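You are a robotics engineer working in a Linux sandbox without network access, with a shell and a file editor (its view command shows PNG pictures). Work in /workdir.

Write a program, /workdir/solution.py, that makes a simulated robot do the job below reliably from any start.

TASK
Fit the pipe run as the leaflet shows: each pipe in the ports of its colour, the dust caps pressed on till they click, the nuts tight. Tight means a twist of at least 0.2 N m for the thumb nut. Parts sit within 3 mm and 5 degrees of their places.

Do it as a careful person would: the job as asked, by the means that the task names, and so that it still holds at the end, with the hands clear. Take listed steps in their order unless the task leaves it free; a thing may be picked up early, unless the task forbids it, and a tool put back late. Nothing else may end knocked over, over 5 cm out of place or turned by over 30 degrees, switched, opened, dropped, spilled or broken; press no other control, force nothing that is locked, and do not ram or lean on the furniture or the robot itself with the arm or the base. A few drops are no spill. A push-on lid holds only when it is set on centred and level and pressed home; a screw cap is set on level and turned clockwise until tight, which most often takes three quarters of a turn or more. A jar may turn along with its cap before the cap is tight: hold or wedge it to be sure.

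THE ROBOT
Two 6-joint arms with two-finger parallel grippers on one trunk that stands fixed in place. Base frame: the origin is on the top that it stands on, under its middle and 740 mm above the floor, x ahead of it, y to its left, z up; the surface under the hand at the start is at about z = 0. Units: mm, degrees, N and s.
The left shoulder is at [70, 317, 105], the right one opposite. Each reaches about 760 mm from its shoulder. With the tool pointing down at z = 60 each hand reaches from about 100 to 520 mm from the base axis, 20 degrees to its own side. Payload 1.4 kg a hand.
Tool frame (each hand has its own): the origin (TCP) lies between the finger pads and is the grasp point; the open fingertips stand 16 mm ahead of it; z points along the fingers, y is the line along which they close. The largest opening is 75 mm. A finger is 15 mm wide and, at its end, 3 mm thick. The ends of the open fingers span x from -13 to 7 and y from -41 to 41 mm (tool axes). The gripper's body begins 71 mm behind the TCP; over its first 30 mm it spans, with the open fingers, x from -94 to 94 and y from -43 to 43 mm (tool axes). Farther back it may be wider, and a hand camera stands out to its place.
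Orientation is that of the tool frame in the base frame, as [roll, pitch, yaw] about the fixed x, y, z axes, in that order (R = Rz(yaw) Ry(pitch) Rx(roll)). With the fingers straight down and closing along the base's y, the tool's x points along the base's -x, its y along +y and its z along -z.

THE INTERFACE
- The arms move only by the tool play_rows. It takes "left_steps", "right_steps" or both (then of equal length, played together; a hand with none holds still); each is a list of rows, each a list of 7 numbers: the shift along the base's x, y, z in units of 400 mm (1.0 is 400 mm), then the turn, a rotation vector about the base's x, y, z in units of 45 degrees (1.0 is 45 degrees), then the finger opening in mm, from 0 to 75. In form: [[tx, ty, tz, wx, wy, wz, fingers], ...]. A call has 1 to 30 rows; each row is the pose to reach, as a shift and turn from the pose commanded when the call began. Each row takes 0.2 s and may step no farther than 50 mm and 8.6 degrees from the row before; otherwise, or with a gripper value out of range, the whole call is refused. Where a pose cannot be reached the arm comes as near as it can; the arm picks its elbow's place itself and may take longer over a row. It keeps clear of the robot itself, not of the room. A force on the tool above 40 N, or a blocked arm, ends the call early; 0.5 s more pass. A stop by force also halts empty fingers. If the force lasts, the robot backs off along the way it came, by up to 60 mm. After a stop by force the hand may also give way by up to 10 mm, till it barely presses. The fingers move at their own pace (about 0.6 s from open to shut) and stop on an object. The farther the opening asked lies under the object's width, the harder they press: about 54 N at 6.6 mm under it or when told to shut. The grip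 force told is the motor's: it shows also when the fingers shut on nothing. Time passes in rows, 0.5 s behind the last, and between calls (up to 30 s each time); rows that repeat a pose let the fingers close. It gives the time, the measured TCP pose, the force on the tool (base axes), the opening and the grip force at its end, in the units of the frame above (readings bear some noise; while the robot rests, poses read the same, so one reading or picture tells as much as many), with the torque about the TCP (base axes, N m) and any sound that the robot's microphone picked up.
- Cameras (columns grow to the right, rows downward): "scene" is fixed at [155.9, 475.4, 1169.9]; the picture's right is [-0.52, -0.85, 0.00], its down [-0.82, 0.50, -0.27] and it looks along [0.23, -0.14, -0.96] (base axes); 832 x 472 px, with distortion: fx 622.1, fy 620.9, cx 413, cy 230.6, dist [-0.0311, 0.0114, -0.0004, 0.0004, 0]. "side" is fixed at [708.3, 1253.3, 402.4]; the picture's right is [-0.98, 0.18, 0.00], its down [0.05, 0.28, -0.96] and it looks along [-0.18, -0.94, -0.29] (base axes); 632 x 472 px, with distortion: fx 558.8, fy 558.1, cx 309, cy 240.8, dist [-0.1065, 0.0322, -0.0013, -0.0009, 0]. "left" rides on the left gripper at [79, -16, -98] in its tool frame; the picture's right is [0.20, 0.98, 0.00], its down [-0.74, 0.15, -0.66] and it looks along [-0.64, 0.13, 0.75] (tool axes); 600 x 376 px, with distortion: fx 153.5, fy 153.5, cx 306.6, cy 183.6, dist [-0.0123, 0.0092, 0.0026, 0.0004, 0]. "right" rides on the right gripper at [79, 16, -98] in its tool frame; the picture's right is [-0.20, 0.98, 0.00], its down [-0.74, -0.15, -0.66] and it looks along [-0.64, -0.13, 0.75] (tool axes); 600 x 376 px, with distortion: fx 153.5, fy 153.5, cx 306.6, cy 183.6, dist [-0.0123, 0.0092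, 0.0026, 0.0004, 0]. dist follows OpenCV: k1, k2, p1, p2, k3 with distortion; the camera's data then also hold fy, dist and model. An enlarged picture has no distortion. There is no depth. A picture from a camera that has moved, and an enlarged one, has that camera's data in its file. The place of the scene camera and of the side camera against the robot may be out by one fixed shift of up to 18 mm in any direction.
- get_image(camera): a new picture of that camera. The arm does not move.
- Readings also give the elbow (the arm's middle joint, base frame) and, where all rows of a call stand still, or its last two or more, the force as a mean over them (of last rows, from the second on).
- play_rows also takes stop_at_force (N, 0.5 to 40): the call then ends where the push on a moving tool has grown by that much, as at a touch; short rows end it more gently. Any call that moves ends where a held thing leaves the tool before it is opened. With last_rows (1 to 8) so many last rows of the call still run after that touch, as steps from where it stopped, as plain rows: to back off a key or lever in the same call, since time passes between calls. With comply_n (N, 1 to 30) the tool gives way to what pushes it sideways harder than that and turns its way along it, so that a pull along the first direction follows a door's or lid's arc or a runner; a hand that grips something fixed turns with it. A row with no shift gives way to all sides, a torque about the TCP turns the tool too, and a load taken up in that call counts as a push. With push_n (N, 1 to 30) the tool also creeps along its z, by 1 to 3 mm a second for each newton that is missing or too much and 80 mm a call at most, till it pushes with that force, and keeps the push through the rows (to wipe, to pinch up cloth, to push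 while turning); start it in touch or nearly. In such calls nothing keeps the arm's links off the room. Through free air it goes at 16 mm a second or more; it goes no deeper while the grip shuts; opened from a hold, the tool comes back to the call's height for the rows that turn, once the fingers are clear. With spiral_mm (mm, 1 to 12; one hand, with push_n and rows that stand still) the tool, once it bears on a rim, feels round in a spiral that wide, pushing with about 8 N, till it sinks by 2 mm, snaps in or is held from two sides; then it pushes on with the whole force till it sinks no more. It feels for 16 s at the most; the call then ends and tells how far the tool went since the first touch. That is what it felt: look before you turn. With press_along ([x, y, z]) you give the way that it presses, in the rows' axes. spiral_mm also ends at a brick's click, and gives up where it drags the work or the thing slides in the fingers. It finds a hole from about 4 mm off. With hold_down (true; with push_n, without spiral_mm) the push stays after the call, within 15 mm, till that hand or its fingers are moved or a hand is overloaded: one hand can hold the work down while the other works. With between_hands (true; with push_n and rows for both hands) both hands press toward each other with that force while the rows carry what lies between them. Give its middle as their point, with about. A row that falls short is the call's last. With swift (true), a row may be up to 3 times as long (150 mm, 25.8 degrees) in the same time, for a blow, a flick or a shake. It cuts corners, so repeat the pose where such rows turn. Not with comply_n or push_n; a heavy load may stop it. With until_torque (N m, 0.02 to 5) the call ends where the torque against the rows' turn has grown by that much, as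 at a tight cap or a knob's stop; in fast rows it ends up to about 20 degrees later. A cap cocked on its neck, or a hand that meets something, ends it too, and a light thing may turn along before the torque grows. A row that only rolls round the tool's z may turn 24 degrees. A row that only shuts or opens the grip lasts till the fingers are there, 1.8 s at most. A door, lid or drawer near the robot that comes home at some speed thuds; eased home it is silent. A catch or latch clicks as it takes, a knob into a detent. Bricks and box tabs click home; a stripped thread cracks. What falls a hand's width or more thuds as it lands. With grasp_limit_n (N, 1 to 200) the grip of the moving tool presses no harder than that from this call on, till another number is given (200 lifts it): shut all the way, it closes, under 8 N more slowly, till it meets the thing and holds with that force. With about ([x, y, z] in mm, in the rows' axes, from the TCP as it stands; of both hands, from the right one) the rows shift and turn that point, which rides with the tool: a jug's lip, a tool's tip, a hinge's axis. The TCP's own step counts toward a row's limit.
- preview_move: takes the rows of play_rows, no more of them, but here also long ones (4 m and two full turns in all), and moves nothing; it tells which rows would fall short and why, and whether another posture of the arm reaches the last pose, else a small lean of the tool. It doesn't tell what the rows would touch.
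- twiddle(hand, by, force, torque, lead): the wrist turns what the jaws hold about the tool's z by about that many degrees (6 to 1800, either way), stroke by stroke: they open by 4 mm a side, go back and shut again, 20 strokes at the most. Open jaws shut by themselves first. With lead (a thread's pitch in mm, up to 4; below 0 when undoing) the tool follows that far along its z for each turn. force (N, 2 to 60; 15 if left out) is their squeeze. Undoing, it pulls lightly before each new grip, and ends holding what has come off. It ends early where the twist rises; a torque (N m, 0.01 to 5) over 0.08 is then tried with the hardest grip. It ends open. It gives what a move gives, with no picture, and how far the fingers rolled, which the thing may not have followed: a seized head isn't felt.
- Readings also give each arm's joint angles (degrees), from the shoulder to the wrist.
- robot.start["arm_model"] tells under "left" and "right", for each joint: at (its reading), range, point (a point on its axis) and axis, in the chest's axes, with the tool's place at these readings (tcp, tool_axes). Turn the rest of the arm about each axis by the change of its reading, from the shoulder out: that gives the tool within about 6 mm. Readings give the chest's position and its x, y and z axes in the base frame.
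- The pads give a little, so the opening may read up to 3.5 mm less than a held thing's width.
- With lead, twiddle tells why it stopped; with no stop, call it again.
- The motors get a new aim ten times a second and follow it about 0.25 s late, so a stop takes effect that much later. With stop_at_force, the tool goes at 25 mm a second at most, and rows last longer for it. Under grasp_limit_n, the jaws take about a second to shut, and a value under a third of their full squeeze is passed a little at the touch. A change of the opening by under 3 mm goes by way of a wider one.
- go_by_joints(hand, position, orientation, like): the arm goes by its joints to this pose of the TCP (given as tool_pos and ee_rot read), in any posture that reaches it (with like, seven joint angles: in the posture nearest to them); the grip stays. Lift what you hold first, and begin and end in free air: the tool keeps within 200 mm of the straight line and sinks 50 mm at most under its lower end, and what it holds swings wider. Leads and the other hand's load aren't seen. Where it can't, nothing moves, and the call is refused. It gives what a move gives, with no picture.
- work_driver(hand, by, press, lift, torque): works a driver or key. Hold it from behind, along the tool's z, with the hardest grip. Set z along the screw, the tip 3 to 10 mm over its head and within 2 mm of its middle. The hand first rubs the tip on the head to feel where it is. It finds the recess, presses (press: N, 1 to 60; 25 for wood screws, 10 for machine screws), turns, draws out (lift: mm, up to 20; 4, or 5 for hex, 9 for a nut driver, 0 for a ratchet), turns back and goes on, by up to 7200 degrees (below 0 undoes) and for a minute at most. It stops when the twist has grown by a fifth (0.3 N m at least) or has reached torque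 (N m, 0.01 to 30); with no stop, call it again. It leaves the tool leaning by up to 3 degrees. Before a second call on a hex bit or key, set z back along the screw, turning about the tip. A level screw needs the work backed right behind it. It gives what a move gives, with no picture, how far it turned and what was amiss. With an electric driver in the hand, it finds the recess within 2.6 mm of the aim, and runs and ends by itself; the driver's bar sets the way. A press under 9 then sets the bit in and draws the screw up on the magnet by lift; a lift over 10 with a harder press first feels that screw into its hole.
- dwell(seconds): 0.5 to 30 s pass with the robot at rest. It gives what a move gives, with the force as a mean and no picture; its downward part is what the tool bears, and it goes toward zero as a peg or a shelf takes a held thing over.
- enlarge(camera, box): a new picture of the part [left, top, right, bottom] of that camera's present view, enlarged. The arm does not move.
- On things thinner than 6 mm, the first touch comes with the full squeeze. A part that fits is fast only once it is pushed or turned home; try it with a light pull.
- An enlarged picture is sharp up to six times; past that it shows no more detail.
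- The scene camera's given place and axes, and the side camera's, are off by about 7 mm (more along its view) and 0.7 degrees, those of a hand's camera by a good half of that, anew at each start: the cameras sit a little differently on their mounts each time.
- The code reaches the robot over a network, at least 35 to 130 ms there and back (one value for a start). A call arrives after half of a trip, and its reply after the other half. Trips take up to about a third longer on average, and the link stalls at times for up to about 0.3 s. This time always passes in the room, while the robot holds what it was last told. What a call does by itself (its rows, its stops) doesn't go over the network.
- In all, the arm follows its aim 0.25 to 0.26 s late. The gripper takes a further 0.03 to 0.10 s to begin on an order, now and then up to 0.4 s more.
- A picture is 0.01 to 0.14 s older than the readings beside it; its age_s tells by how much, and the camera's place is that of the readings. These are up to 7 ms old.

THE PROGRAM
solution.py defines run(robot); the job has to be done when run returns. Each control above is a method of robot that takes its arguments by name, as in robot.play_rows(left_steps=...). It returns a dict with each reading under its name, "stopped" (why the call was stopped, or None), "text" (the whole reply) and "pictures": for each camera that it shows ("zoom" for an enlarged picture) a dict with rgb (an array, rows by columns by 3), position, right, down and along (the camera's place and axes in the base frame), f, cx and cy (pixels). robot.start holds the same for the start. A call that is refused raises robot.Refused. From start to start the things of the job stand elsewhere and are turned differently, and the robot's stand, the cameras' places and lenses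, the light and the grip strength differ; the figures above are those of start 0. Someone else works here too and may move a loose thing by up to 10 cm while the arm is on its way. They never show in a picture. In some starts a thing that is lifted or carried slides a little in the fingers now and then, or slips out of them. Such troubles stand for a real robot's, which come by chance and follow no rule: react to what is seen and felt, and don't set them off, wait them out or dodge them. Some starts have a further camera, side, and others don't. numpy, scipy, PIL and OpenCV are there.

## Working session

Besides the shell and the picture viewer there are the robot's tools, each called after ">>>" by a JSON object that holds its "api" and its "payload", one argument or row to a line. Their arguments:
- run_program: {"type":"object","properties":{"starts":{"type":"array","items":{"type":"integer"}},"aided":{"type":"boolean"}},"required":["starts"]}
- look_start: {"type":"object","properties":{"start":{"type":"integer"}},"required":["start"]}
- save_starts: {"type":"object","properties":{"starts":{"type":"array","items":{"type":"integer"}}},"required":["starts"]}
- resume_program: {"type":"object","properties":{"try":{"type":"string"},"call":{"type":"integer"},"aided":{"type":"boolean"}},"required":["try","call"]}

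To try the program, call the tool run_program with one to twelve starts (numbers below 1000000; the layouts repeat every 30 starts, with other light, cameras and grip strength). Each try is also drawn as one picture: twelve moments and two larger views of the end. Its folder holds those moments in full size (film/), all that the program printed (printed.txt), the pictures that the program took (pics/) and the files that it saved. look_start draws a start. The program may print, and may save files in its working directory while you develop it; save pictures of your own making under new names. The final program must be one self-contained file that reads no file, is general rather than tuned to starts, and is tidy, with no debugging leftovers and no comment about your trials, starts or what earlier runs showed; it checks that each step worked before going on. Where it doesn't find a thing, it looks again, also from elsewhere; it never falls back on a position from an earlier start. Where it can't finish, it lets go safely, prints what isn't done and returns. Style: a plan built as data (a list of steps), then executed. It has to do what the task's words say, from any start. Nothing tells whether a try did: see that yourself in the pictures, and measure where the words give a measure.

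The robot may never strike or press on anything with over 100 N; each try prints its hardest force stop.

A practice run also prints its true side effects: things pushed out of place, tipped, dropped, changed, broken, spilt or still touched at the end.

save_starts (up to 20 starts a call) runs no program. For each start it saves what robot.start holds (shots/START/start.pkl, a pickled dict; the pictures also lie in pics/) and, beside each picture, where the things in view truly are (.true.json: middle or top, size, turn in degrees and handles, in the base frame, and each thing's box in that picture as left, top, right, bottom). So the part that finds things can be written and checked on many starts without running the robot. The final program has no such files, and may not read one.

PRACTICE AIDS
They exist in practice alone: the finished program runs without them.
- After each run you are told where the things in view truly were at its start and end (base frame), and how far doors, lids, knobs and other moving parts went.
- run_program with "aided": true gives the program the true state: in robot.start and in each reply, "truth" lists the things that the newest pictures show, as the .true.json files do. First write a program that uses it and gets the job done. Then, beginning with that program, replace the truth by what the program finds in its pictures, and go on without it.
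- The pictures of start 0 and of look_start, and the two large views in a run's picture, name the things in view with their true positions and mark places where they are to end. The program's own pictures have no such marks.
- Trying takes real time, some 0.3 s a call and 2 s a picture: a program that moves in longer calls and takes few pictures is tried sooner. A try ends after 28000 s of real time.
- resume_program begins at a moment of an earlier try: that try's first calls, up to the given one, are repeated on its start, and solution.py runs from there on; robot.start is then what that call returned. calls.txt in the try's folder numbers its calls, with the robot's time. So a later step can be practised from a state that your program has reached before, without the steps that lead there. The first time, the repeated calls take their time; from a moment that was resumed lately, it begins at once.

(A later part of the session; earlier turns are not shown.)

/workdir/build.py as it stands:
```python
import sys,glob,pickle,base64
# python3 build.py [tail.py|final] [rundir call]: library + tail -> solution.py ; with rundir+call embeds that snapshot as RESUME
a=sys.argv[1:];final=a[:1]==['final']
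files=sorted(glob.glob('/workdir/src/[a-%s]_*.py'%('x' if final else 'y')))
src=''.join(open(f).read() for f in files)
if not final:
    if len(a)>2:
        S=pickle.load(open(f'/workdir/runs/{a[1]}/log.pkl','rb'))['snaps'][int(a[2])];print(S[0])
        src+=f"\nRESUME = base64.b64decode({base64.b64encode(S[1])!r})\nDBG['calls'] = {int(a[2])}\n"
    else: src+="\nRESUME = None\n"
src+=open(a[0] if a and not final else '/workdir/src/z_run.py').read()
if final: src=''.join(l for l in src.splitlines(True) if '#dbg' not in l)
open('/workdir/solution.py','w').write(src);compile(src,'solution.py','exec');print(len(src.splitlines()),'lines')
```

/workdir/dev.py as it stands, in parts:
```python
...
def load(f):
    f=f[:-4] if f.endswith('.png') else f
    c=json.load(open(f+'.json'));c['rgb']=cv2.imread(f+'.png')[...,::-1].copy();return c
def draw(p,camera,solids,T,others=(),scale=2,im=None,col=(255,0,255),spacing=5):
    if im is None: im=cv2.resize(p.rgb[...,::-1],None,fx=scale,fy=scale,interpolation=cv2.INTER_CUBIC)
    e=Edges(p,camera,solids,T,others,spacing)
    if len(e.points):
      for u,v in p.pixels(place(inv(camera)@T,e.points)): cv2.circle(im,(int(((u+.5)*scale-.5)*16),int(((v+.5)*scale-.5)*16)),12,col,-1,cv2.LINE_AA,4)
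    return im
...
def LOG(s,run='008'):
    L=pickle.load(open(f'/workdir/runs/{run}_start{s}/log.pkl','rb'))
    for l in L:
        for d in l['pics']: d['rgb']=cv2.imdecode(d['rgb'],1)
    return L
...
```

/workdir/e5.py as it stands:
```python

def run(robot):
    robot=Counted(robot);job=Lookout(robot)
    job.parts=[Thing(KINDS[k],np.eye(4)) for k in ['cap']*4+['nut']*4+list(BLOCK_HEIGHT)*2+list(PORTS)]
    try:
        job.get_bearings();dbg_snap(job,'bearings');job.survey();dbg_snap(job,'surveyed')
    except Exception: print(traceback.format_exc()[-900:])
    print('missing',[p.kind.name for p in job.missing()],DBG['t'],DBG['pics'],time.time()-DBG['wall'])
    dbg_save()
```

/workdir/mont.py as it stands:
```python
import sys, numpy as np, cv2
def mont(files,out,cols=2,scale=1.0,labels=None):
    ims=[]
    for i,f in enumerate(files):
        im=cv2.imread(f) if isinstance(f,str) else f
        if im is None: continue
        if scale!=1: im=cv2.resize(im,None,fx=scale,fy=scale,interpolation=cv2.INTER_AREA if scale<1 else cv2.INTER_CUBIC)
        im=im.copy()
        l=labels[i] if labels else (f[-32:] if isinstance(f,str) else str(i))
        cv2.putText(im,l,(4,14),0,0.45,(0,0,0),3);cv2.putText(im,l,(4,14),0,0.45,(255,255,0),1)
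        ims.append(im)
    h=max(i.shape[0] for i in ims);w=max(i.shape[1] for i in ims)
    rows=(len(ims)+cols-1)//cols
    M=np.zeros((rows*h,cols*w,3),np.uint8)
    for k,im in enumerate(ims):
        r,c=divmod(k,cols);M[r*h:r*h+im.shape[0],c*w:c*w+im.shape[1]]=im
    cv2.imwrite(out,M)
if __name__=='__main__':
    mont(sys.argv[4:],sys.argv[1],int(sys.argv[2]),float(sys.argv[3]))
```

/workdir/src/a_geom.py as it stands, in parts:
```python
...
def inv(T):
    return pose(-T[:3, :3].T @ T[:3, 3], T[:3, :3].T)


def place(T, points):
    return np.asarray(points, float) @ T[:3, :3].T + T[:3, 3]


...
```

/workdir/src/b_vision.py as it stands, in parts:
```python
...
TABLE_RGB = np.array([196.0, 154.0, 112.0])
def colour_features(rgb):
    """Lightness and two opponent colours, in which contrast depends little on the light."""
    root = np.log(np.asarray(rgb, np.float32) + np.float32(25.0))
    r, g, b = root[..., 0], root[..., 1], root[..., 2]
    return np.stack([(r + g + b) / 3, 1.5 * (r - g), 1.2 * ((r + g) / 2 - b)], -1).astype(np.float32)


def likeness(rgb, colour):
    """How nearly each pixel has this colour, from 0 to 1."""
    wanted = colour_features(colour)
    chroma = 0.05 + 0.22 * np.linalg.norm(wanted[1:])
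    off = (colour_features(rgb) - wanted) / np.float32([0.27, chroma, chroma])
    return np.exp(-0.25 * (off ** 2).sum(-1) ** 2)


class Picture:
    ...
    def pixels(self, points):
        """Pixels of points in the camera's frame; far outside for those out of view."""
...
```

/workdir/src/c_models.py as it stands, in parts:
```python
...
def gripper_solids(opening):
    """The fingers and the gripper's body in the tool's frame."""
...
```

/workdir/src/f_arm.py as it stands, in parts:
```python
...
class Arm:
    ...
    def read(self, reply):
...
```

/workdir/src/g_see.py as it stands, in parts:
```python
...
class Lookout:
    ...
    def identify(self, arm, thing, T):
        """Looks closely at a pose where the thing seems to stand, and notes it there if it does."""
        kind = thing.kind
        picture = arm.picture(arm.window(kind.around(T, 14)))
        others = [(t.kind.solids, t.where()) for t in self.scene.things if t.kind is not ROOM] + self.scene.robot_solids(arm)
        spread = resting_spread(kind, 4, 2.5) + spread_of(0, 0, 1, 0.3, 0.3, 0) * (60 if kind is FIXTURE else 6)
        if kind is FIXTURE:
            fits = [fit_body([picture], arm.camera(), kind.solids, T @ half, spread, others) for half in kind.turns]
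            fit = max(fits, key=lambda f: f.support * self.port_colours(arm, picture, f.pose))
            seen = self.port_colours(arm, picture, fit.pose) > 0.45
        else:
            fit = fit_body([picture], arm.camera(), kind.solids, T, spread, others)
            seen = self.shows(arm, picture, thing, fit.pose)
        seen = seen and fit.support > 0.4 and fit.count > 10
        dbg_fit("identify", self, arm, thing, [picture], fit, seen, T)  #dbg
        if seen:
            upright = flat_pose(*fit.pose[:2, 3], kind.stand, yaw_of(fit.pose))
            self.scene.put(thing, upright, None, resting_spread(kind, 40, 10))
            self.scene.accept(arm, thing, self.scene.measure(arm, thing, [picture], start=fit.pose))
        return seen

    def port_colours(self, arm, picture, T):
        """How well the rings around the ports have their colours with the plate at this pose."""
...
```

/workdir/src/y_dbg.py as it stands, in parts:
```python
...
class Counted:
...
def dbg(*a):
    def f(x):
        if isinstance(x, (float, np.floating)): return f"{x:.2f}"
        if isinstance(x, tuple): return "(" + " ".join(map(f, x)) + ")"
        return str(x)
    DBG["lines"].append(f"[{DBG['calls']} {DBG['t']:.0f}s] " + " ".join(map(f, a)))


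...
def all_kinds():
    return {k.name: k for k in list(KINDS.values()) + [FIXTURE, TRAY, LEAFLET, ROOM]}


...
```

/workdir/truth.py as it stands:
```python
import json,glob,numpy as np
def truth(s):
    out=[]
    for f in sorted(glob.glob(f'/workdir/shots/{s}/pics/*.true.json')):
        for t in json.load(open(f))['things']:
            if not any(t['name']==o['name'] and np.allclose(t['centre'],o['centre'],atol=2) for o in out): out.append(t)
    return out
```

```bash
cd /workdir && python3 - <<'E'
def sub(f,a,b):
    s=open(f).read(); assert a in s,(f,a); open(f,'w').write(s.replace(a,b,1))
sub('src/b_vision.py','''    chroma = 0.05 + 0.22 * np.linalg.norm(wanted[1:])
''','''    chroma = min(0.05 + 0.22 * np.linalg.norm(wanted[1:]), 0.5 * np.linalg.norm((wanted - colour_features(TABLE_RGB))[1:]))
''')
E
timeout 300 python3 t14.py 2 11 13 18 0| grep -v -E "ports|shows|view|finger|s\] \[" | cut -c1-130 | grep -E "NO|^\[ |^\[[0-9]{3}|brown|plate|leaflet|tray"; python3 build.py e5.py
```

```text
[0 0s] identify l base plate pic [0] ok sup 0.80 n 598 moved [  20.5    3.6   22.8    0.2  -11.6 -178.5] at [ 337. -222.   23.]
[0 0s] correct l base plate pic [0] ok sup 0.79 n 607 moved [-0.1 -0.   0.1  0.   0.  -0. ] at [ 305. -218.    0.]
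[0 0s] correct l tray pic [0] ok sup 0.90 n 48 moved [-0.5  0.6 -0.   0.  -0.  -0.1] at [332.  98.   0.]
[0 0s] correct l leaflet pic [0] ok sup 0.62 n 158 moved [-1.6  1.4  4.3  0.3  0.   0.4] at [ 490. -212.    8.]
[0 0s] identify l brown block pic [0] ok sup 0.89 n 59 moved [10.4 -3.  -4.5  0.1  0.3  0.3] at [ 223. -473.   -4.]
[0 0s] identify r thumb nut pic [0] NO sup 0.08 n 45 moved [-1.6  4.7  2.2 -0.1 -0.   0. ] at [-41. 361.   2.]
[0 0s] identify r brown block pic [0] ok sup 0.72 n 56 moved [ 2.5  4.7 -3.6 -0.1  0.3 -0.5] at [ 526. -608.   -4.]
[ 306.5 -221.     0. ] -90.0 [ 305.58 -218.82    0.03] -88.43565278422957 ['dust cap', 'black block']
[0 0s] identify l base plate pic [0] NO sup 0.20 n 47 moved [ 0.4 -3.3  7.2 -0.7  0.3  2.2] at [314. 356.   7.]
[0 0s] identify r base plate pic [0] NO sup 0.61 n 593 moved [ -14.9    6.6   10.9    2.     0.5 -178.5] at [309. 383.  11.]
[306.5 379.    0. ] -90.0 [0. 0. 0.] 0.0 ['dust cap', 'dust cap', 'dust cap', 'dust cap', 'thumb nut', 'thumb nut', 'thumb nut', '
[0 0s] identify l base plate pic [0] NO sup 0.02 n 79 moved [   2.2   -2.2    0.9   -0.9    0.7 -178.8] at [303. 151.   1.]
[0 0s] identify r base plate pic [0] ok sup 0.75 n 602 moved [  1.7   1.8  -8.9   4.1   6.7 179.5] at [321. 164.  -9.]
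[0 0s] correct r base plate pic [0] ok sup 0.77 n 613 moved [ 0.2 -0.1  0.1  0.  -0.   0. ] at [302. 180.   0.]
[0 0s] correct r tray pic [0] ok sup 0.77 n 108 moved [ 1.1 -0.1 -0.6  0.  -0.2  0.1] at [338. 494.  -1.]
[0 0s] correct r leaflet pic [0] ok sup 0.53 n 197 moved [ 50.5 -29.2 -15.4   0.4  -3.3   5.3] at [450. 131.   7.]
[0 0s] identify r brown block pic [0] ok sup 0.78 n 42 moved [-7.5 -3.4  0.  -0.3 -0.1  0.8] at [ 251. -105.    0.]
[0 0s] identify r brown block pic [0] ok sup 0.59 n 62 moved [-7.6  0.2 -1.6 -0.   0.   0.6] at [ 496. -116.   -2.]
[306.5 179.    0. ] -90.0 [300.41 180.47   0.04] -89.91746479584579 ['dust cap', 'thumb nut', 'black block', 'cream block', 'green
[0 0s] identify l base plate pic [0] ok sup 0.74 n 608 moved [  3.7   3.2  -2.4  -0.2  -1.  177.8] at [ 301. -220.   -2.]
[0 0s] correct l base plate pic [0] ok sup 0.74 n 609 moved [-0. -0.  0. -0.  0.  0.] at [ 303. -221.    0.]
[0 0s] correct l tray pic [0] ok sup 0.70 n 54 moved [ 0.7  0.8 -0.   0.  -0.  -0.1] at [342.  92.  -0.]
[0 0s] correct l leaflet pic [0] ok sup 0.58 n 134 moved [-4.6 -5.8  0.4  0.4  0.2 -0.3] at [ 481. -218.    8.]
[0 0s] identify l brown block pic [0] ok sup 0.78 n 52 moved [-3.3  5.6 -3.  -0.1  0.2  2.1] at [ 184. -533.   -3.]
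[0 0s] identify r brown block pic [0] NO sup 0.17 n 16 moved [-0.   4.5 -1.6 -0.  -0.  -0. ] at [ 540. -771.   -2.]
[0 0s] identify r cream block pic [0] NO sup 0.27 n 61 moved [-4.6 -7.4  1.1  0.   0.1  3.6] at [547.  93.   1.]
[0 0s] identify r cream block pic [0] NO sup 0.36 n 58 moved [ 0.2  5.9 -1.4 -0.2  0.4  6. ] at [299. 207.  -1.]
[0 0s] identify r cream block pic [0] NO sup 0.18 n 54 moved [ 0.4 -1.8 -0.4  0.   0.2 -2.6] at [386. 216.  -0.]
[0 0s] identify r brown block pic [0] ok sup 0.45 n 50 moved [ 5.   6.8 -3.5 -0.2 -0.   0.3] at [ 560. -742.   -3.]
[ 306.5 -221.     0. ] -90.0 [ 300.99 -221.85    0.05] -90.52766331672461 []
[0 0s] identify r base plate pic [0] NO sup 0.66 n 394 moved [ -23.5    0.6   20.4    3.6    3.3 -178.7] at [482. 355.  20.]
[485.13 334.33   0.  ] -135.0 [0. 0. 0.] 0.0 ['dust cap', 'dust cap', 'dust cap', 'dust cap', 'thumb nut', 'thumb nut', 'thumb nut
1457 lines
```

```bash
cd /workdir && timeout 300 python3 t14.py 11 0| grep -E "ports|plate|view" | cut -c1-150; cat > t15.py <<'E'
from dev import *
ims=[]
for s,i in ((11,2),(0,2),(0,3),(13,2)):
    L=[l for l in LOG(s) if l['tag']=='survey']
    ims.append(L[i]['pics'][0]['rgb'][...,::-1])
mont(ims,'v/a.png',2,1.2)
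E
python3 t15.py
```

```text
[0 0s] ports [0. 0. 0. 0. 0.]
[0 0s] ports [0. 0. 0. 0. 0.]
[0 0s] ports [0. 0. 0. 0. 0.]
[0 0s] identify l base plate pic [0] NO sup 0.20 n 47 moved [ 0.4 -3.3  7.2 -0.7  0.3  2.2] at [314. 356.   7.]
[0 0s] view 0.52 [0.87 0.87 0.85]
[0 0s] view 0.04 [0.94 0.94 0.94]
[0 0s] ports [0.   0.07 0.   0.   0.  ]
[0 0s] ports [0.13 0.08 0.45 0.12 0.44]
[0 0s] ports [0.13 0.08 0.45 0.12 0.44]
[0 0s] identify r base plate pic [0] NO sup 0.61 n 593 moved [ -14.9    6.6   10.9    2.     0.5 -178.5] at [309. 383.  11.]
[0 0s] view 0.89 [1.03 1.01 0.98]
[0 0s] view 0.04 [1.   0.98 0.97]
[0 0s] view 0.05 [0.97 0.94 0.89]
[0 0s] view 0.05 [0.89 0.88 0.84]
[0 0s] ports [0.   0.21 0.   0.   0.  ]
[0 0s] ports [0.36 0.22 0.32 0.33 0.52]
[0 0s] ports [0.36 0.22 0.32 0.33 0.52]
[0 0s] identify r base plate pic [0] NO sup 0.66 n 394 moved [ -23.5    0.6   20.4    3.6    3.3 -178.7] at [482. 355.  20.]
[0 0s] view 1.00 [0.99 0.95 0.88]
[0 0s] view 0.04 [1.05 1.01 0.95]
```

View /workdir/v/a.png

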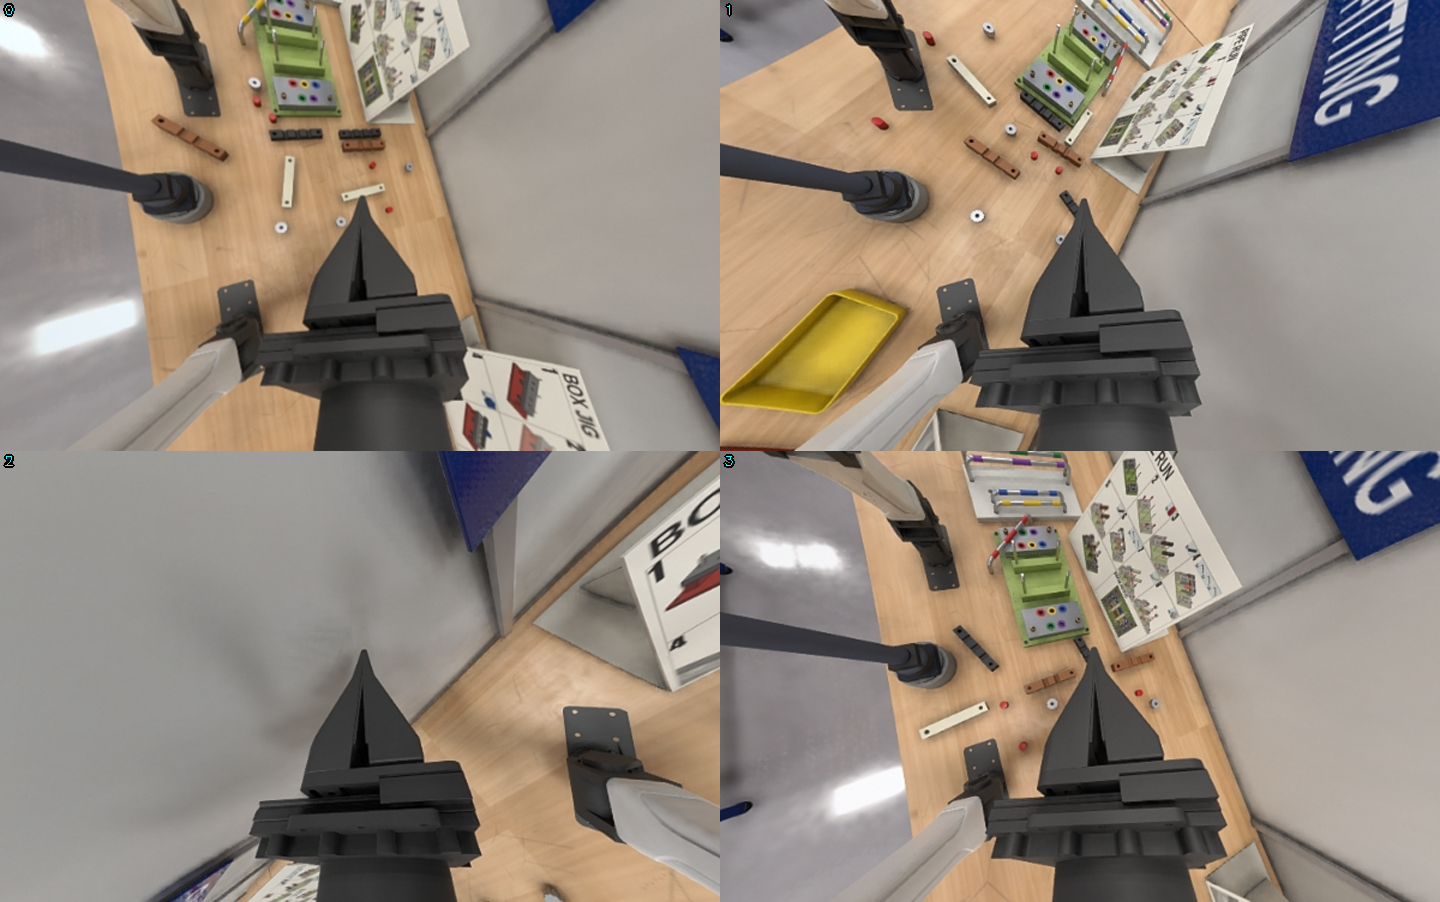

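```bash
cd /workdir && python3 - <<'E'
def sub(f,a,b):
    s=open(f).read(); assert a in s,(f,a); open(f,'w').write(s.replace(a,b,1))
sub('src/g_see.py','''            fit = max(fits, key=lambda f: f.support * self.port_colours(arm, picture, f.pose))
            seen = self.port_colours(arm, picture, fit.pose) > 0.45
''','''            colours = [self.port_colours(arm, picture, fit.pose) for fit in fits]
            fit, seen = fits[np.argmax(colours)], max(colours) > 0.1 + 2 * min(colours)
''')
E
python3 build.py e5.py; timeout 300 python3 t14.py 11 0| grep -E "NO|^\[[ 0-9]{3}[0-9.]" | cut -c1-250
```

```text
1457 lines
[0 0s] identify l base plate pic [0] NO sup 0.20 n 47 moved [ 0.4 -3.3  7.2 -0.7  0.3  2.2] at [314. 356.   7.]
[306.5 379.    0. ] -90.0 [306.23 373.66   0.07] -90.25195483782431 ['red pipe', 'blue pipe', 'green pipe', 'purple pipe']
[485.13 334.33   0.  ] -135.0 [474.62 332.98   0.05] -134.29488811868939 ['thumb nut', 'black block', 'black block', 'green pipe', 'purple pipe']
```

>>> {"api": "run_program", "payload": {
  "starts": [0,2,13,18]
}}

```text
start 0: the program ran to its end; ended at 58 s after 59 calls; force stops 0; side effects: none; picture: runs/009_start0/film.png
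truly, at the start (base frame, mm): red banded pipe middle [626.0, 333.0, 23.0], turned -127.0 degrees; yellow banded pipe middle [681.0, 480.0, 27.0], turned -45.0 degrees; blue banded pipe middle [707.0, 506.0, 27.0], turned -45.0 degrees; green banded pipe middle [786.0, 585.0, 39.0], turned -45.0 degrees; purple banded pipe middle [759.0, 559.0, 39.0], turned -45.0 degrees; black clamp block middle [348.0, 188.0, 9.0], turned -140.0 degrees; black clamp block middle [371.0, -112.0, 9.0], turned -158.0 degrees; brown clamp block middle [196.0, 65.0, 12.0], turned 42.0 degrees; brown clamp block middle [371.0, 70.0, 12.0], turned -133.0 degrees; cream clamp block middle [190.0, 269.0, 8.0], turned 30.0 degrees; cream clamp block middle [443.0, 135.0, 8.0], turned 135.0 degrees; thumb nut middle [260.0, 416.0, 10.0], turned -60.0 degrees; thumb nut middle [307.0, -171.0, 10.0], turned -145.0 degrees; thumb nut middle [135.0, -69.0, 10.0], turned 145.0 degrees; thumb nut middle [252.0, 134.0, 10.0], turned -100.0 degrees; dust cap middle [122.0, 374.0, 9.0], turned -9.0 degrees
truly, at the end (base frame, mm): red banded pipe middle [626.0, 333.0, 23.0], turned -127.0 degrees; yellow banded pipe middle [681.0, 480.0, 27.0], turned -45.0 degrees; blue banded pipe middle [707.0, 506.0, 27.0], turned -45.0 degrees; green banded pipe middle [786.0, 585.0, 39.0], turned -45.0 degrees; purple banded pipe middle [759.0, 559.0, 39.0], turned -45.0 degrees; black clamp block middle [348.0, 188.0, 9.0], turned -140.0 degrees; black clamp block middle [371.0, -112.0, 9.0], turned -158.0 degrees; brown clamp block middle [196.0, 65.0, 12.0], turned 42.0 degrees; brown clamp block middle [371.0, 70.0, 12.0], turned -133.0 degrees; cream clamp block middle [190.0, 269.0, 8.0], turned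 30.0 degrees; cream clamp block middle [443.0, 135.0, 8.0], turned 135.0 degrees; thumb nut middle [260.0, 416.0, 10.0], turned -60.0 degrees; thumb nut middle [307.0, -171.0, 10.0], turned -145.0 degrees; thumb nut middle [135.0, -69.0, 10.0], turned 145.0 degrees; thumb nut middle [252.0, 134.0, 10.0], turned -100.0 degrees; dust cap middle [122.0, 374.0, 9.0], turned -9.0 degrees
missing [] 56.6 43 136.42376899719238

start 2: the program ran to its end; ended at 78 s after 56 calls; force stops 0; side effects: none; picture: runs/009_start2/film.png
truly, at the start (base frame, mm): red banded pipe middle [342.0, 95.0, 27.0], turned 0.0 degrees; yellow banded pipe middle [343.0, -41.0, 23.0], turned 174.0 degrees; blue banded pipe middle [342.0, 58.0, 27.0], turned 0.0 degrees; green banded pipe middle [342.0, 169.0, 39.0], turned 0.0 degrees; purple banded pipe middle [342.0, 132.0, 39.0], turned 0.0 degrees; black clamp block middle [204.0, -662.0, 9.0], turned -88.0 degrees; black clamp block middle [416.0, -499.0, 9.0], turned -28.0 degrees; brown clamp block middle [218.0, -466.0, 12.0], turned 45.0 degrees; brown clamp block middle [544.0, -615.0, 12.0], turned -39.0 degrees; cream clamp block middle [140.0, -561.0, 8.0], turned -99.0 degrees; cream clamp block middle [312.0, -510.0, 8.0], turned -8.0 degrees; thumb nut middle [454.0, -640.0, 10.0], turned 44.0 degrees; thumb nut middle [416.0, -760.0, 10.0], turned 134.0 degrees; thumb nut middle [322.0, -639.0, 10.0], turned -77.0 degrees; thumb nut middle [432.0, -325.0, 10.0], turned 32.0 degrees; dust cap middle [384.0, -704.0, 9.0], turned 5.0 degrees
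truly, at the end (base frame, mm): red banded pipe middle [342.0, 95.0, 27.0], turned 0.0 degrees; yellow banded pipe middle [343.0, -41.0, 23.0], turned 174.0 degrees; blue banded pipe middle [342.0, 58.0, 27.0], turned 0.0 degrees; green banded pipe middle [342.0, 169.0, 39.0], turned 0.0 degrees; purple banded pipe middle [342.0, 132.0, 39.0], turned 0.0 degrees; black clamp block middle [204.0, -662.0, 9.0], turned -88.0 degrees; black clamp block middle [416.0, -499.0, 9.0], turned -28.0 degrees; brown clamp block middle [218.0, -466.0, 12.0], turned 45.0 degrees; brown clamp block middle [544.0, -615.0, 12.0], turned -39.0 degrees; cream clamp block middle [140.0, -561.0, 8.0], turned -99.0 degrees; cream clamp block middle [312.0, -510.0, 8.0], turned -8.0 degrees; thumb nut middle [454.0, -640.0, 10.0], turned 44.0 degrees; thumb nut middle [416.0, -760.0, 10.0], turned 134.0 degrees; thumb nut middle [322.0, -639.0, 10.0], turned -77.0 degrees; thumb nut middle [432.0, -325.0, 10.0], turned 32.0 degrees; dust cap middle [384.0, -704.0, 9.0], turned 5.0 degrees
missing [] 75.0 38 146.73509335517883

start 13: the program ran to its end; ended at 131 s after 93 calls; force stops 0; side effects: none; picture: runs/009_start13/film.png
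truly, at the start (base frame, mm): red banded pipe middle [253.0, 309.0, 25.0], turned -134.0 degrees; yellow banded pipe middle [342.0, 421.0, 27.0], turned 0.0 degrees; blue banded pipe middle [342.0, 458.0, 27.0], turned 0.0 degrees; green banded pipe middle [342.0, 569.0, 39.0], turned 0.0 degrees; purple banded pipe middle [342.0, 532.0, 39.0], turned 0.0 degrees; black clamp block middle [101.0, 22.0, 9.0], turned -153.0 degrees; black clamp block middle [375.0, -72.0, 9.0], turned -167.0 degrees; brown clamp block middle [256.0, -107.0, 12.0], turned -85.0 degrees; brown clamp block middle [502.0, -118.0, 12.0], turned -89.0 degrees; cream clamp block middle [28.0, -134.0, 8.0], turned -81.0 degrees; cream clamp block middle [425.0, -337.0, 8.0], turned -4.0 degrees; thumb nut middle [242.0, -165.0, 10.0], turned 130.0 degrees; thumb nut middle [351.0, -309.0, 10.0], turned 172.0 degrees; thumb nut middle [284.0, -298.0, 10.0], turned 94.0 degrees; thumb nut middle [524.0, -252.0, 10.0], turned 12.0 degrees; dust cap middle [133.0, -133.0, 9.0], turned -49.0 degrees
truly, at the end (base frame, mm): red banded pipe middle [253.0, 309.0, 25.0], turned -134.0 degrees; yellow banded pipe middle [342.0, 421.0, 27.0], turned 0.0 degrees; blue banded pipe middle [342.0, 458.0, 27.0], turned 0.0 degrees; green banded pipe middle [342.0, 569.0, 39.0], turned 0.0 degrees; purple banded pipe middle [342.0, 532.0, 39.0], turned 0.0 degrees; black clamp block middle [101.0, 22.0, 9.0], turned -153.0 degrees; black clamp block middle [375.0, -72.0, 9.0], turned -167.0 degrees; brown clamp block middle [256.0, -107.0, 12.0], turned -85.0 degrees; brown clamp block middle [502.0, -118.0, 12.0], turned -89.0 degrees; cream clamp block middle [28.0, -134.0, 8.0], turned -81.0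 degrees; cream clamp block middle [425.0, -337.0, 8.0], turned -4.0 degrees; thumb nut middle [242.0, -165.0, 10.0], turned 130.0 degrees; thumb nut middle [351.0, -309.0, 10.0], turned 172.0 degrees; thumb nut middle [284.0, -298.0, 10.0], turned 94.0 degrees; thumb nut middle [524.0, -252.0, 10.0], turned 12.0 degrees; dust cap middle [133.0, -133.0, 9.0], turned -49.0 degrees
missing [] 130.5 63 230.27349853515625

start 18: the program ran to its end; ended at 77 s after 57 calls; force stops 0; side effects: none; picture: runs/009_start18/film.png
truly, at the start (base frame, mm): red banded pipe middle [444.0, 288.0, 23.0], turned 0.0 degrees; yellow banded pipe middle [342.0, 21.0, 27.0], turned 0.0 degrees; blue banded pipe middle [311.0, -7.0, 16.0], turned 180.0 degrees; green banded pipe middle [342.0, 169.0, 39.0], turned 0.0 degrees; purple banded pipe middle [342.0, 132.0, 39.0], turned 0.0 degrees; black clamp block middle [181.0, -766.0, 9.0], turned 89.0 degrees; black clamp block middle [376.0, -428.0, 9.0], turned 88.0 degrees; brown clamp block middle [193.0, -529.0, 12.0], turned -75.0 degrees; brown clamp block middle [508.0, -729.0, 12.0], turned 163.0 degrees; cream clamp block middle [156.0, -659.0, 8.0], turned 153.0 degrees; cream clamp block middle [368.0, -518.0, 8.0], turned 72.0 degrees; thumb nut middle [471.0, -569.0, 10.0], turned 146.0 degrees; thumb nut middle [228.0, -640.0, 10.0], turned -104.0 degrees; thumb nut middle [210.0, -446.0, 10.0], turned 118.0 degrees; thumb nut middle [508.0, -493.0, 10.0], turned 0.0 degrees; dust cap middle [168.0, -342.0, 9.0], turned -163.0 degrees
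truly, at the end (base frame, mm): red banded pipe middle [444.0, 288.0, 23.0], turned 0.0 degrees; yellow banded pipe middle [342.0, 21.0, 27.0], turned 0.0 degrees; blue banded pipe middle [311.0, -7.0, 16.0], turned 180.0 degrees; green banded pipe middle [342.0, 169.0, 39.0], turned 0.0 degrees; purple banded pipe middle [342.0, 132.0, 39.0], turned 0.0 degrees; black clamp block middle [181.0, -766.0, 9.0], turned 89.0 degrees; black clamp block middle [376.0, -428.0, 9.0], turned 88.0 degrees; brown clamp block middle [193.0, -529.0, 12.0], turned -75.0 degrees; brown clamp block middle [508.0, -729.0, 12.0], turned 163.0 degrees; cream clamp block middle [156.0, -659.0, 8.0], turned 153.0 degrees; cream clamp block middle [368.0, -518.0, 8.0], turned 72.0 degrees; thumb nut middle [471.0, -569.0, 10.0], turned 146.0 degrees; thumb nut middle [228.0, -640.0, 10.0], turned -104.0 degrees; thumb nut middle [210.0, -446.0, 10.0], turned 118.0 degrees; thumb nut middle [508.0, -493.0, 10.0], turned 0.0 degrees; dust cap middle [168.0, -342.0, 9.0], turned -163.0 degrees
missing [] 75.1 39 149.27583503723145
```

```bash
cd /workdir && ls runs/009_start18/pics | head -8; head -12 runs/009_start18/calls.txt | cut -c1-160; cat > view.py <<'E'
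# python3 view.py rundir [filter words...] : overlays of logged fits -> v/a.png ; options c=cols s=scale n=from:to raw
from dev import *
def run_log(r): return pickle.load(open(f'/workdir/runs/{r}/log.pkl','rb'))
def run_pic(r,call):
    f=glob.glob(f'/workdir/runs/{r}/pics/{call:03d}_*.png')
    return Picture(load(f[0]))
def overlay(r,n,k=0,raw=False,scale=1):
    p=run_pic(r,n['pics'][k]);K=all_kinds();solids=gripper_solids(n['width']) if n['kind']=='fingers' else K[n['kind']].solids
    others=[(K[a].solids,T) for a,T in n['others'] if a!='room']+([] if n['kind']=='fingers' else [(gripper_solids(n['width']),n['tool'])])
    if raw: return cv2.resize(p.rgb[...,::-1],None,fx=scale,fy=scale,interpolation=cv2.INTER_CUBIC)
    return draw(p,n['camera'],solids,n['pose'],others,scale,col=(255,0,255) if n['seen'] else (255,255,0),spacing=7)
if __name__=='__main__':
    r=sys.argv[1];o=dict(a.split('=') for a in sys.argv[2:] if '=' in a);w=[a for a in sys.argv[2:] if '=' not in a and a!='raw']
    lo,hi=map(int,o.get('n','0:99999').split(':'))
    N=[n for n in run_log(r)['notes'] if lo<=n['call']<=hi and all(any(y in n['tag']+' '+n['kind']+(' ok' if n['seen'] else ' NO') for y in x.split('|')) for x in w)][:int(o.get('m',24))]
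    sc=float(o.get('s',0.6));ims=[];lab=[]
    for n in N:
        for k in range(len(n['pics'])):
            ims.append(overlay(r,n,k,'raw' in sys.argv,max(1,sc)));lab.append(f"{n['pics'][k]} {n['kind']} {n['support']:.2f}")
    mont(ims,'/workdir/v/a.png',int(o.get('c',4)),min(sc,1),lab);print(len(ims))
E
grep -E "NO|plate|tray|leaflet" runs/009_start{0,2,13,18}/log.txt | cut -c10-170
```

```text
000_left.json
000_left.png
000_right.json
000_right.png
000_scene.json
000_scene.png
000_side.json
000_side.png
1 0.9 s go_by_joints
2 3.9 s play_rows
3 5.1 s play_rows
4 5.2 s enlarge
5 7.2 s play_rows
6 7.3 s enlarge
7 8.2 s go_by_joints
8 11.9 s play_rows
9 13.1 s play_rows
10 13.2 s enlarge
11 15.3 s play_rows
12 15.4 s enlarge
start0/log.txt:[18 27s] identify l base plate pic [18] ok sup 0.67 n 906 moved [  8.   -2.8   5.2   8.4   7.3 178.6] at [495. 292.   5.]
start0/log.txt:[22 40s] correct l base plate pic [22] ok sup 0.68 n 888 moved [ 2.   2.8  0.5  0.   0.  -0.3] at [495. 329.   1.]
start0/log.txt:[23 40s] correct l tray pic [23] ok sup 0.52 n 192 moved [ 0.9 -0.9  0.8  0.3  0.1  0.1] at [745. 537.   1.]
start0/log.txt:[34 40s] identify l brown block pic [34] NO sup 0.28 n 133 moved [-5.3 -2.1 -0.2  0.3  0.3 -3.4] at [202.  74.  -0.]
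start0/log.txt:[38 40s] identify l thumb nut pic [38] NO sup 0.27 n 120 moved [-1.6  4.2  1.5 -0.4 -0.1  0. ] at [266. 135.   2.]
start0/log.txt:[44 51s] correct l base plate pic [44] ok sup 0.65 n 1060 moved [ 1.7 -1.1 -0.2 -0.1 -0.2 -0.1] at [496. 337.  -0.]
start0/log.txt:[51 51s] identify l thumb nut pic [51] NO sup 0.36 n 104 moved [-0.4 -0.1  2.2 -0.2  0.   0. ] at [266. 136.   2.]
start0/log.txt:[52 51s] identify l thumb nut pic [52] NO sup 0.32 n 128 moved [-2.1  4.5  0.8 -0.9 -0.1  0. ] at [ 324. -170.    1.]
start0/log.txt:[54 57s] correct l leaflet pic [54] NO sup 0.39 n 178 moved [24.   0.5  0.4  0.1  0.1 -0.5] at [612. 192.   5.]
start2/log.txt:[18 29s] identify l base plate pic [18] ok sup 0.80 n 681 moved [  20.3   -1.    23.1    0.   -10.7 -178.1] at [ 337. -223.   23.]
start2/log.txt:[22 42s] correct r base plate pic [22] ok sup 0.74 n 749 moved [-10.    0.9   1.1   0.1   0.4  -0.5] at [ 308. -208.    1.]
start2/log.txt:[32 42s] identify r thumb nut pic [32] NO sup 0.38 n 103 moved [-1.3  1.2  2.   0.2 -0.3  0. ] at [ 434. -318.    2.]
start2/log.txt:[39 58s] correct l base plate pic [39] ok sup 0.76 n 885 moved [-5.3 -3.7 -8.3 -0.2  0.6 -0.2] at [ 303. -211.   -8.]
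start2/log.txt:[40 58s] correct l tray pic [40] ok sup 0.82 n 209 moved [-1.1 -0.3 -1.   0.1  0.2 -0. ] at [331. 101.  -1.]
start13/log.txt:[18 27s] identify l base plate pic [18] NO sup 0.10 n 474 moved [  6.5 -12.2  11.1   0.3   4.7 178.8] at [322. 116.  11.]
start13/log.txt:[21 33s] identify r base plate pic [21] ok sup 0.75 n 642 moved [  9.5  -5.3  -7.7   4.3   6.9 179.3] at [323. 164.  -8.]
start13/log.txt:[25 49s] correct l base plate pic [25] ok sup 0.69 n 763 moved [-11.7  -1.7  -9.2   1.4   3.6  -2.9] at [301. 192.  -9.]
start13/log.txt:[26 49s] correct l tray pic [26] ok sup 0.74 n 172 moved [-0.2 -4.2  5.8  0.1  0.5 -0.1] at [336. 492.   6.]
start13/log.txt:[38 49s] identify l cream block pic [38] NO sup 0.24 n 240 moved [-5.   3.9  0.3 -0.2 -0.7 -7.4] at [452. 142.   0.]
start13/log.txt:[39 49s] identify l cream block pic [39] NO sup 0.26 n 170 moved [ 1.4  0.8 -1.2  0.2 -0.3 -3.8] at [449. 264.  -1.]
start13/log.txt:[40 49s] identify l cream block pic [40] NO sup 0.11 n 204 moved [-0.5  6.9 -0.1 -0.2  0.2 -4. ] at [469. -40.  -0.]
start13/log.txt:[41 49s] identify l cream block pic [41] NO sup 0.10 n 117 moved [ 6.3  3.  -1.7 -0.1  0.  -0.9] at [518. -87.  -2.]
start13/log.txt:[47 66s] identify r cream block pic [47] NO sup 0.21 n 177 moved [ 2.2 -2.9  0.1  0.   0.3 -5.9] at [585. -67.   0.]
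start13/log.txt:[48 66s] identify r cream block pic [48] NO sup 0.09 n 236 moved [-0.6 -3.5  0.2  0.1  0.5  7. ] at [461. 129.   0.]
start13/log.txt:[52 66s] identify r thumb nut pic [52] NO sup 0.39 n 88 moved [-2.4 -0.7  1.6 -0.   0.1 -0. ] at [ 274. -300.    2.]
start13/log.txt:[54 66s] identify r thumb nut pic [54] NO sup 0.32 n 99 moved [-2.7 -1.6  1.1  0.2 -0.  -0. ] at [ 234. -166.    1.]
start13/log.txt:[64 82s] identify l thumb nut pic [64] NO sup 0.05 n 133 moved [-3.9  5.1  1.9 -0.  -0.   0. ] at [-20. 777.   2.]
start13/log.txt:[68 94s] correct r base plate pic [68] ok sup 0.76 n 917 moved [-1.4  0.7  0.3 -0.3 -0.1 -0.2] at [301. 177.   0.]
start13/log.txt:[72 94s] identify r thumb nut pic [72] NO sup 0.38 n 83 moved [ 0.3 -1.1  1.4 -0.1  0.  -0. ] at [ 275. -304.    1.]
start13/log.txt:[73 94s] identify r thumb nut pic [73] NO sup 0.38 n 106 moved [-0.1 -3.5  1.1  0.2  0.1 -0. ] at [ 234. -172.    1.]
start13/log.txt:[76 104s] correct l base plate pic [76] ok sup 0.70 n 947 moved [ 3.8  1.2  0.3 -0.5 -0.5 -0.2] at [302. 172.   0.]
start13/log.txt:[84 117s] identify r thumb nut pic [84] NO sup 0.34 n 91 moved [-2.3  0.4  1.8  0.1 -0.1  0. ] at [ 283. -296.    2.]
start13/log.txt:[88 130s] correct l leaflet pic [88] ok sup 0.53 n 132 moved [ 50.  -25.8 -21.6  -1.5  -3.6   4.4] at [452. 125.  -1.]
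start18/log.txt:[18 29s] identify l base plate pic [18] ok sup 0.73 n 678 moved [  -4.6    4.2   -2.     0.1    1.6 -178. ] at [ 301. -220.   -2.]
start18/log.txt:[22 42s] correct r base plate pic [22] ok sup 0.64 n 710 moved [ 28.4 -14.3  -9.   -0.7  -3.2  -0.1] at [ 290. -250.   -9.]
start18/log.txt:[26 42s] identify r red pipe pic [26] NO sup 0.11 n 116 moved [ 2.9 -1.6 -6.4  0.  -1.1  2. ] at [ 347. -610.   33.]
start18/log.txt:[27 42s] identify r red pipe pic [27] NO sup 0.15 n 83 moved [  4.7  -0.6 -10.9  -0.   -2.8  -1. ] at [ 270. -581.   28.]
start18/log.txt:[28 42s] identify r yellow pipe pic [28] NO sup 0.18 n 150 moved [  5.3   1.  -10.1  -0.   -3.1   0. ] at [ 299. -969.   29.]
start18/log.txt:[33 42s] identify r brown block pic [33] NO sup 0.32 n 111 moved [13.1  1.6  1.2  0.1  0.1  1. ] at [ 247. -516.    1.]
start18/log.txt:[45 60s] correct l tray pic [45] ok sup 0.60 n 217 moved [ 3.3 -1.1 -5.  -0.2  0.5 -0.1] at [338.  87.  -5.]
```

```bash
cd /workdir && ls runs/009_start18/pics | grep png | tr '\n' ' '; grep -c enlarge runs/009_start18/calls.txt; grep enlarge runs/009_start18/calls.txt | cut -d' ' -f1 | tr '\n' ' '
```

```text
000_left.png 000_right.png 000_scene.png 000_side.png 005_zoom.png 007_zoom.png 012_zoom.png 014_zoom.png 017_zoom.png 021_zoom.png 022_zoom.png 028_zoom.png 029_zoom.png 030_zoom.png 031_zoom.png 032_zoom.png 033_zoom.png 034_zoom.png 035_zoom.png 036_zoom.png 037_zoom.png 038_zoom.png 040_zoom.png 041_zoom.png 042_zoom.png 043_zoom.png 044_zoom.png 045_zoom.png 046_zoom.png 047_zoom.png 048_zoom.png 049_zoom.png 053_zoom.png 054_zoom.png 055_zoom.png 056_zoom.png 058_zoom.png 059_zoom.png 060_zoom.png 065_zoom.png 066_zoom.png 067_zoom.png 068_zoom.png 39
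4 6 10 12 14 17 18 22 23 24 25 26 27 28 29 30 31 32 33 34 35 36 37 38 39 40 41 42 45 46 47 48 49 50 51 54 55 56 57 
```

```bash
cd /workdir && python3 - <<'E'
s=open('view.py').read()
s=s.replace("""    f=glob.glob(f'/workdir/runs/{r}/pics/{call:03d}_*.png')
    return Picture(load(f[0]))""","""    F=sorted(glob.glob(f'/workdir/runs/{r}/pics/*_zoom.png'),key=lambda f:int(os.path.basename(f).split('_')[0]))
    C=[int(l.split()[0]) for l in open(f'/workdir/runs/{r}/calls.txt') if 'enlarge' in l]
    return Picture(load(F[C.index(call)-len(C)]))""")
open('view.py','w').write(s)
E
python3 view.py 009_start18 identify c=4 s=0.65 m=28
```

```text
24
```

View /workdir/v/a.png

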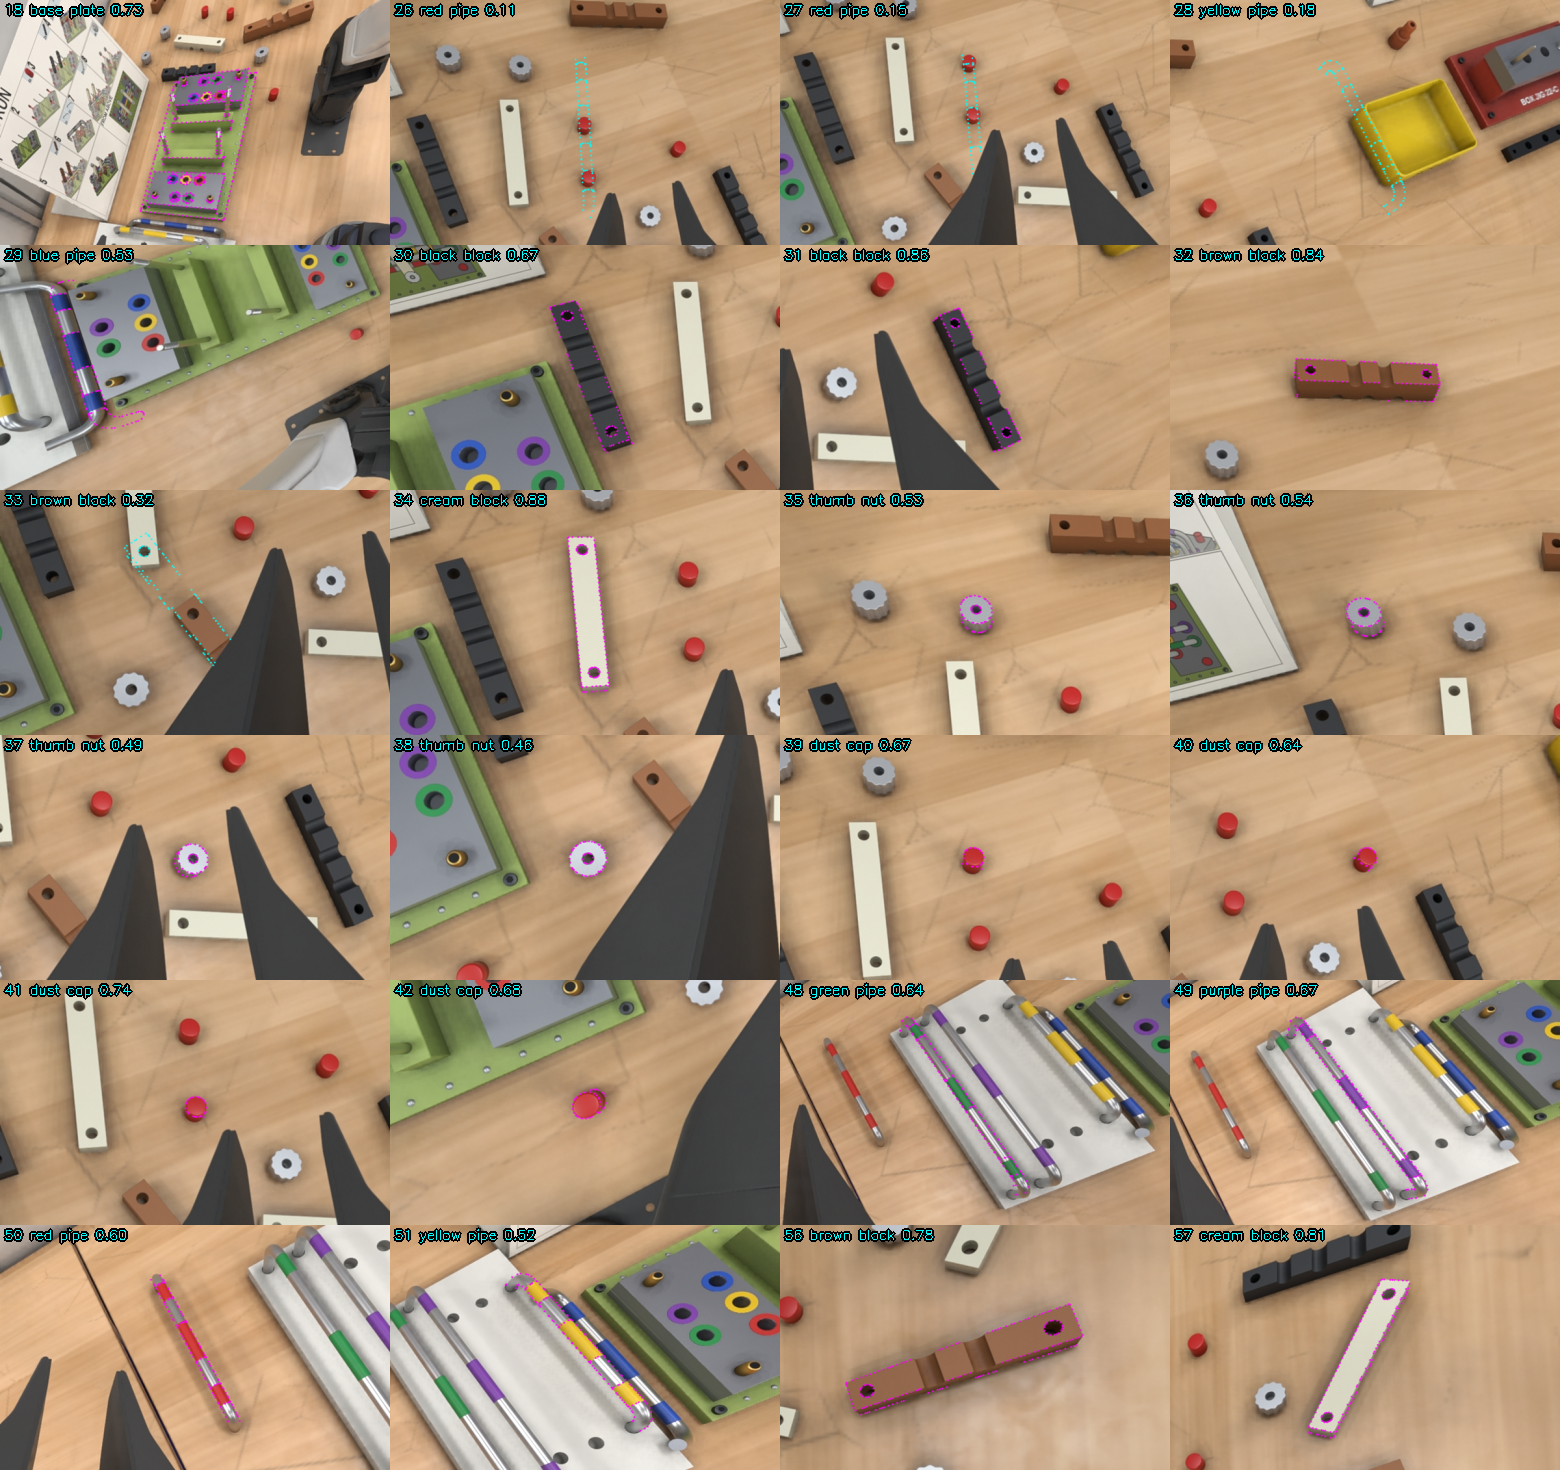

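```bash
cd /workdir && cat > t16.py <<'E'
from view import *
ims=[];lab=[]
for r in ('009_start0','009_start2','009_start13','009_start18'):
  for n in run_log(r)['notes']:
    if n['kind'] in ('thumb nut','dust cap') and n['support']>.25:
        p=run_pic(r,n['pics'][0]);c=p.pixels(place(inv(n['camera'])@n['pose'],[0,0,10.]));d=np.linalg.norm(n['camera'][:3,3]-n['pose'][:3,3]);sc=p.focal[0]/d
        w=int(22*sc);k=8;
        if c.min()<w or c[0]>600-w or c[1]>376-w: continue
        a=overlay(r,n,0,False,k);b=overlay(r,n,0,True,k);x,y=(c*k).astype(int)
        ims.append((sc,np.vstack([cv2.resize(i[y-w*k:y+w*k,x-w*k:x+w*k],(190,190),interpolation=cv2.INTER_AREA) for i in (a,b)]),n['kind']))
N=sorted([i for i in ims if 'nut' in i[2]],key=lambda i:-i[0])[:16]+sorted([i for i in ims if 'cap' in i[2]],key=lambda i:-i[0])[:8]
mont([i[1] for i in N],'v/a.png',8,1,[f'{i[0]:.1f}' for i in N])
E
python3 t16.py; cp v/a.png v/b.png; python3 view.py 009_start2 identify pipe c=2 s=1.3 m=4
```

```text
4
```

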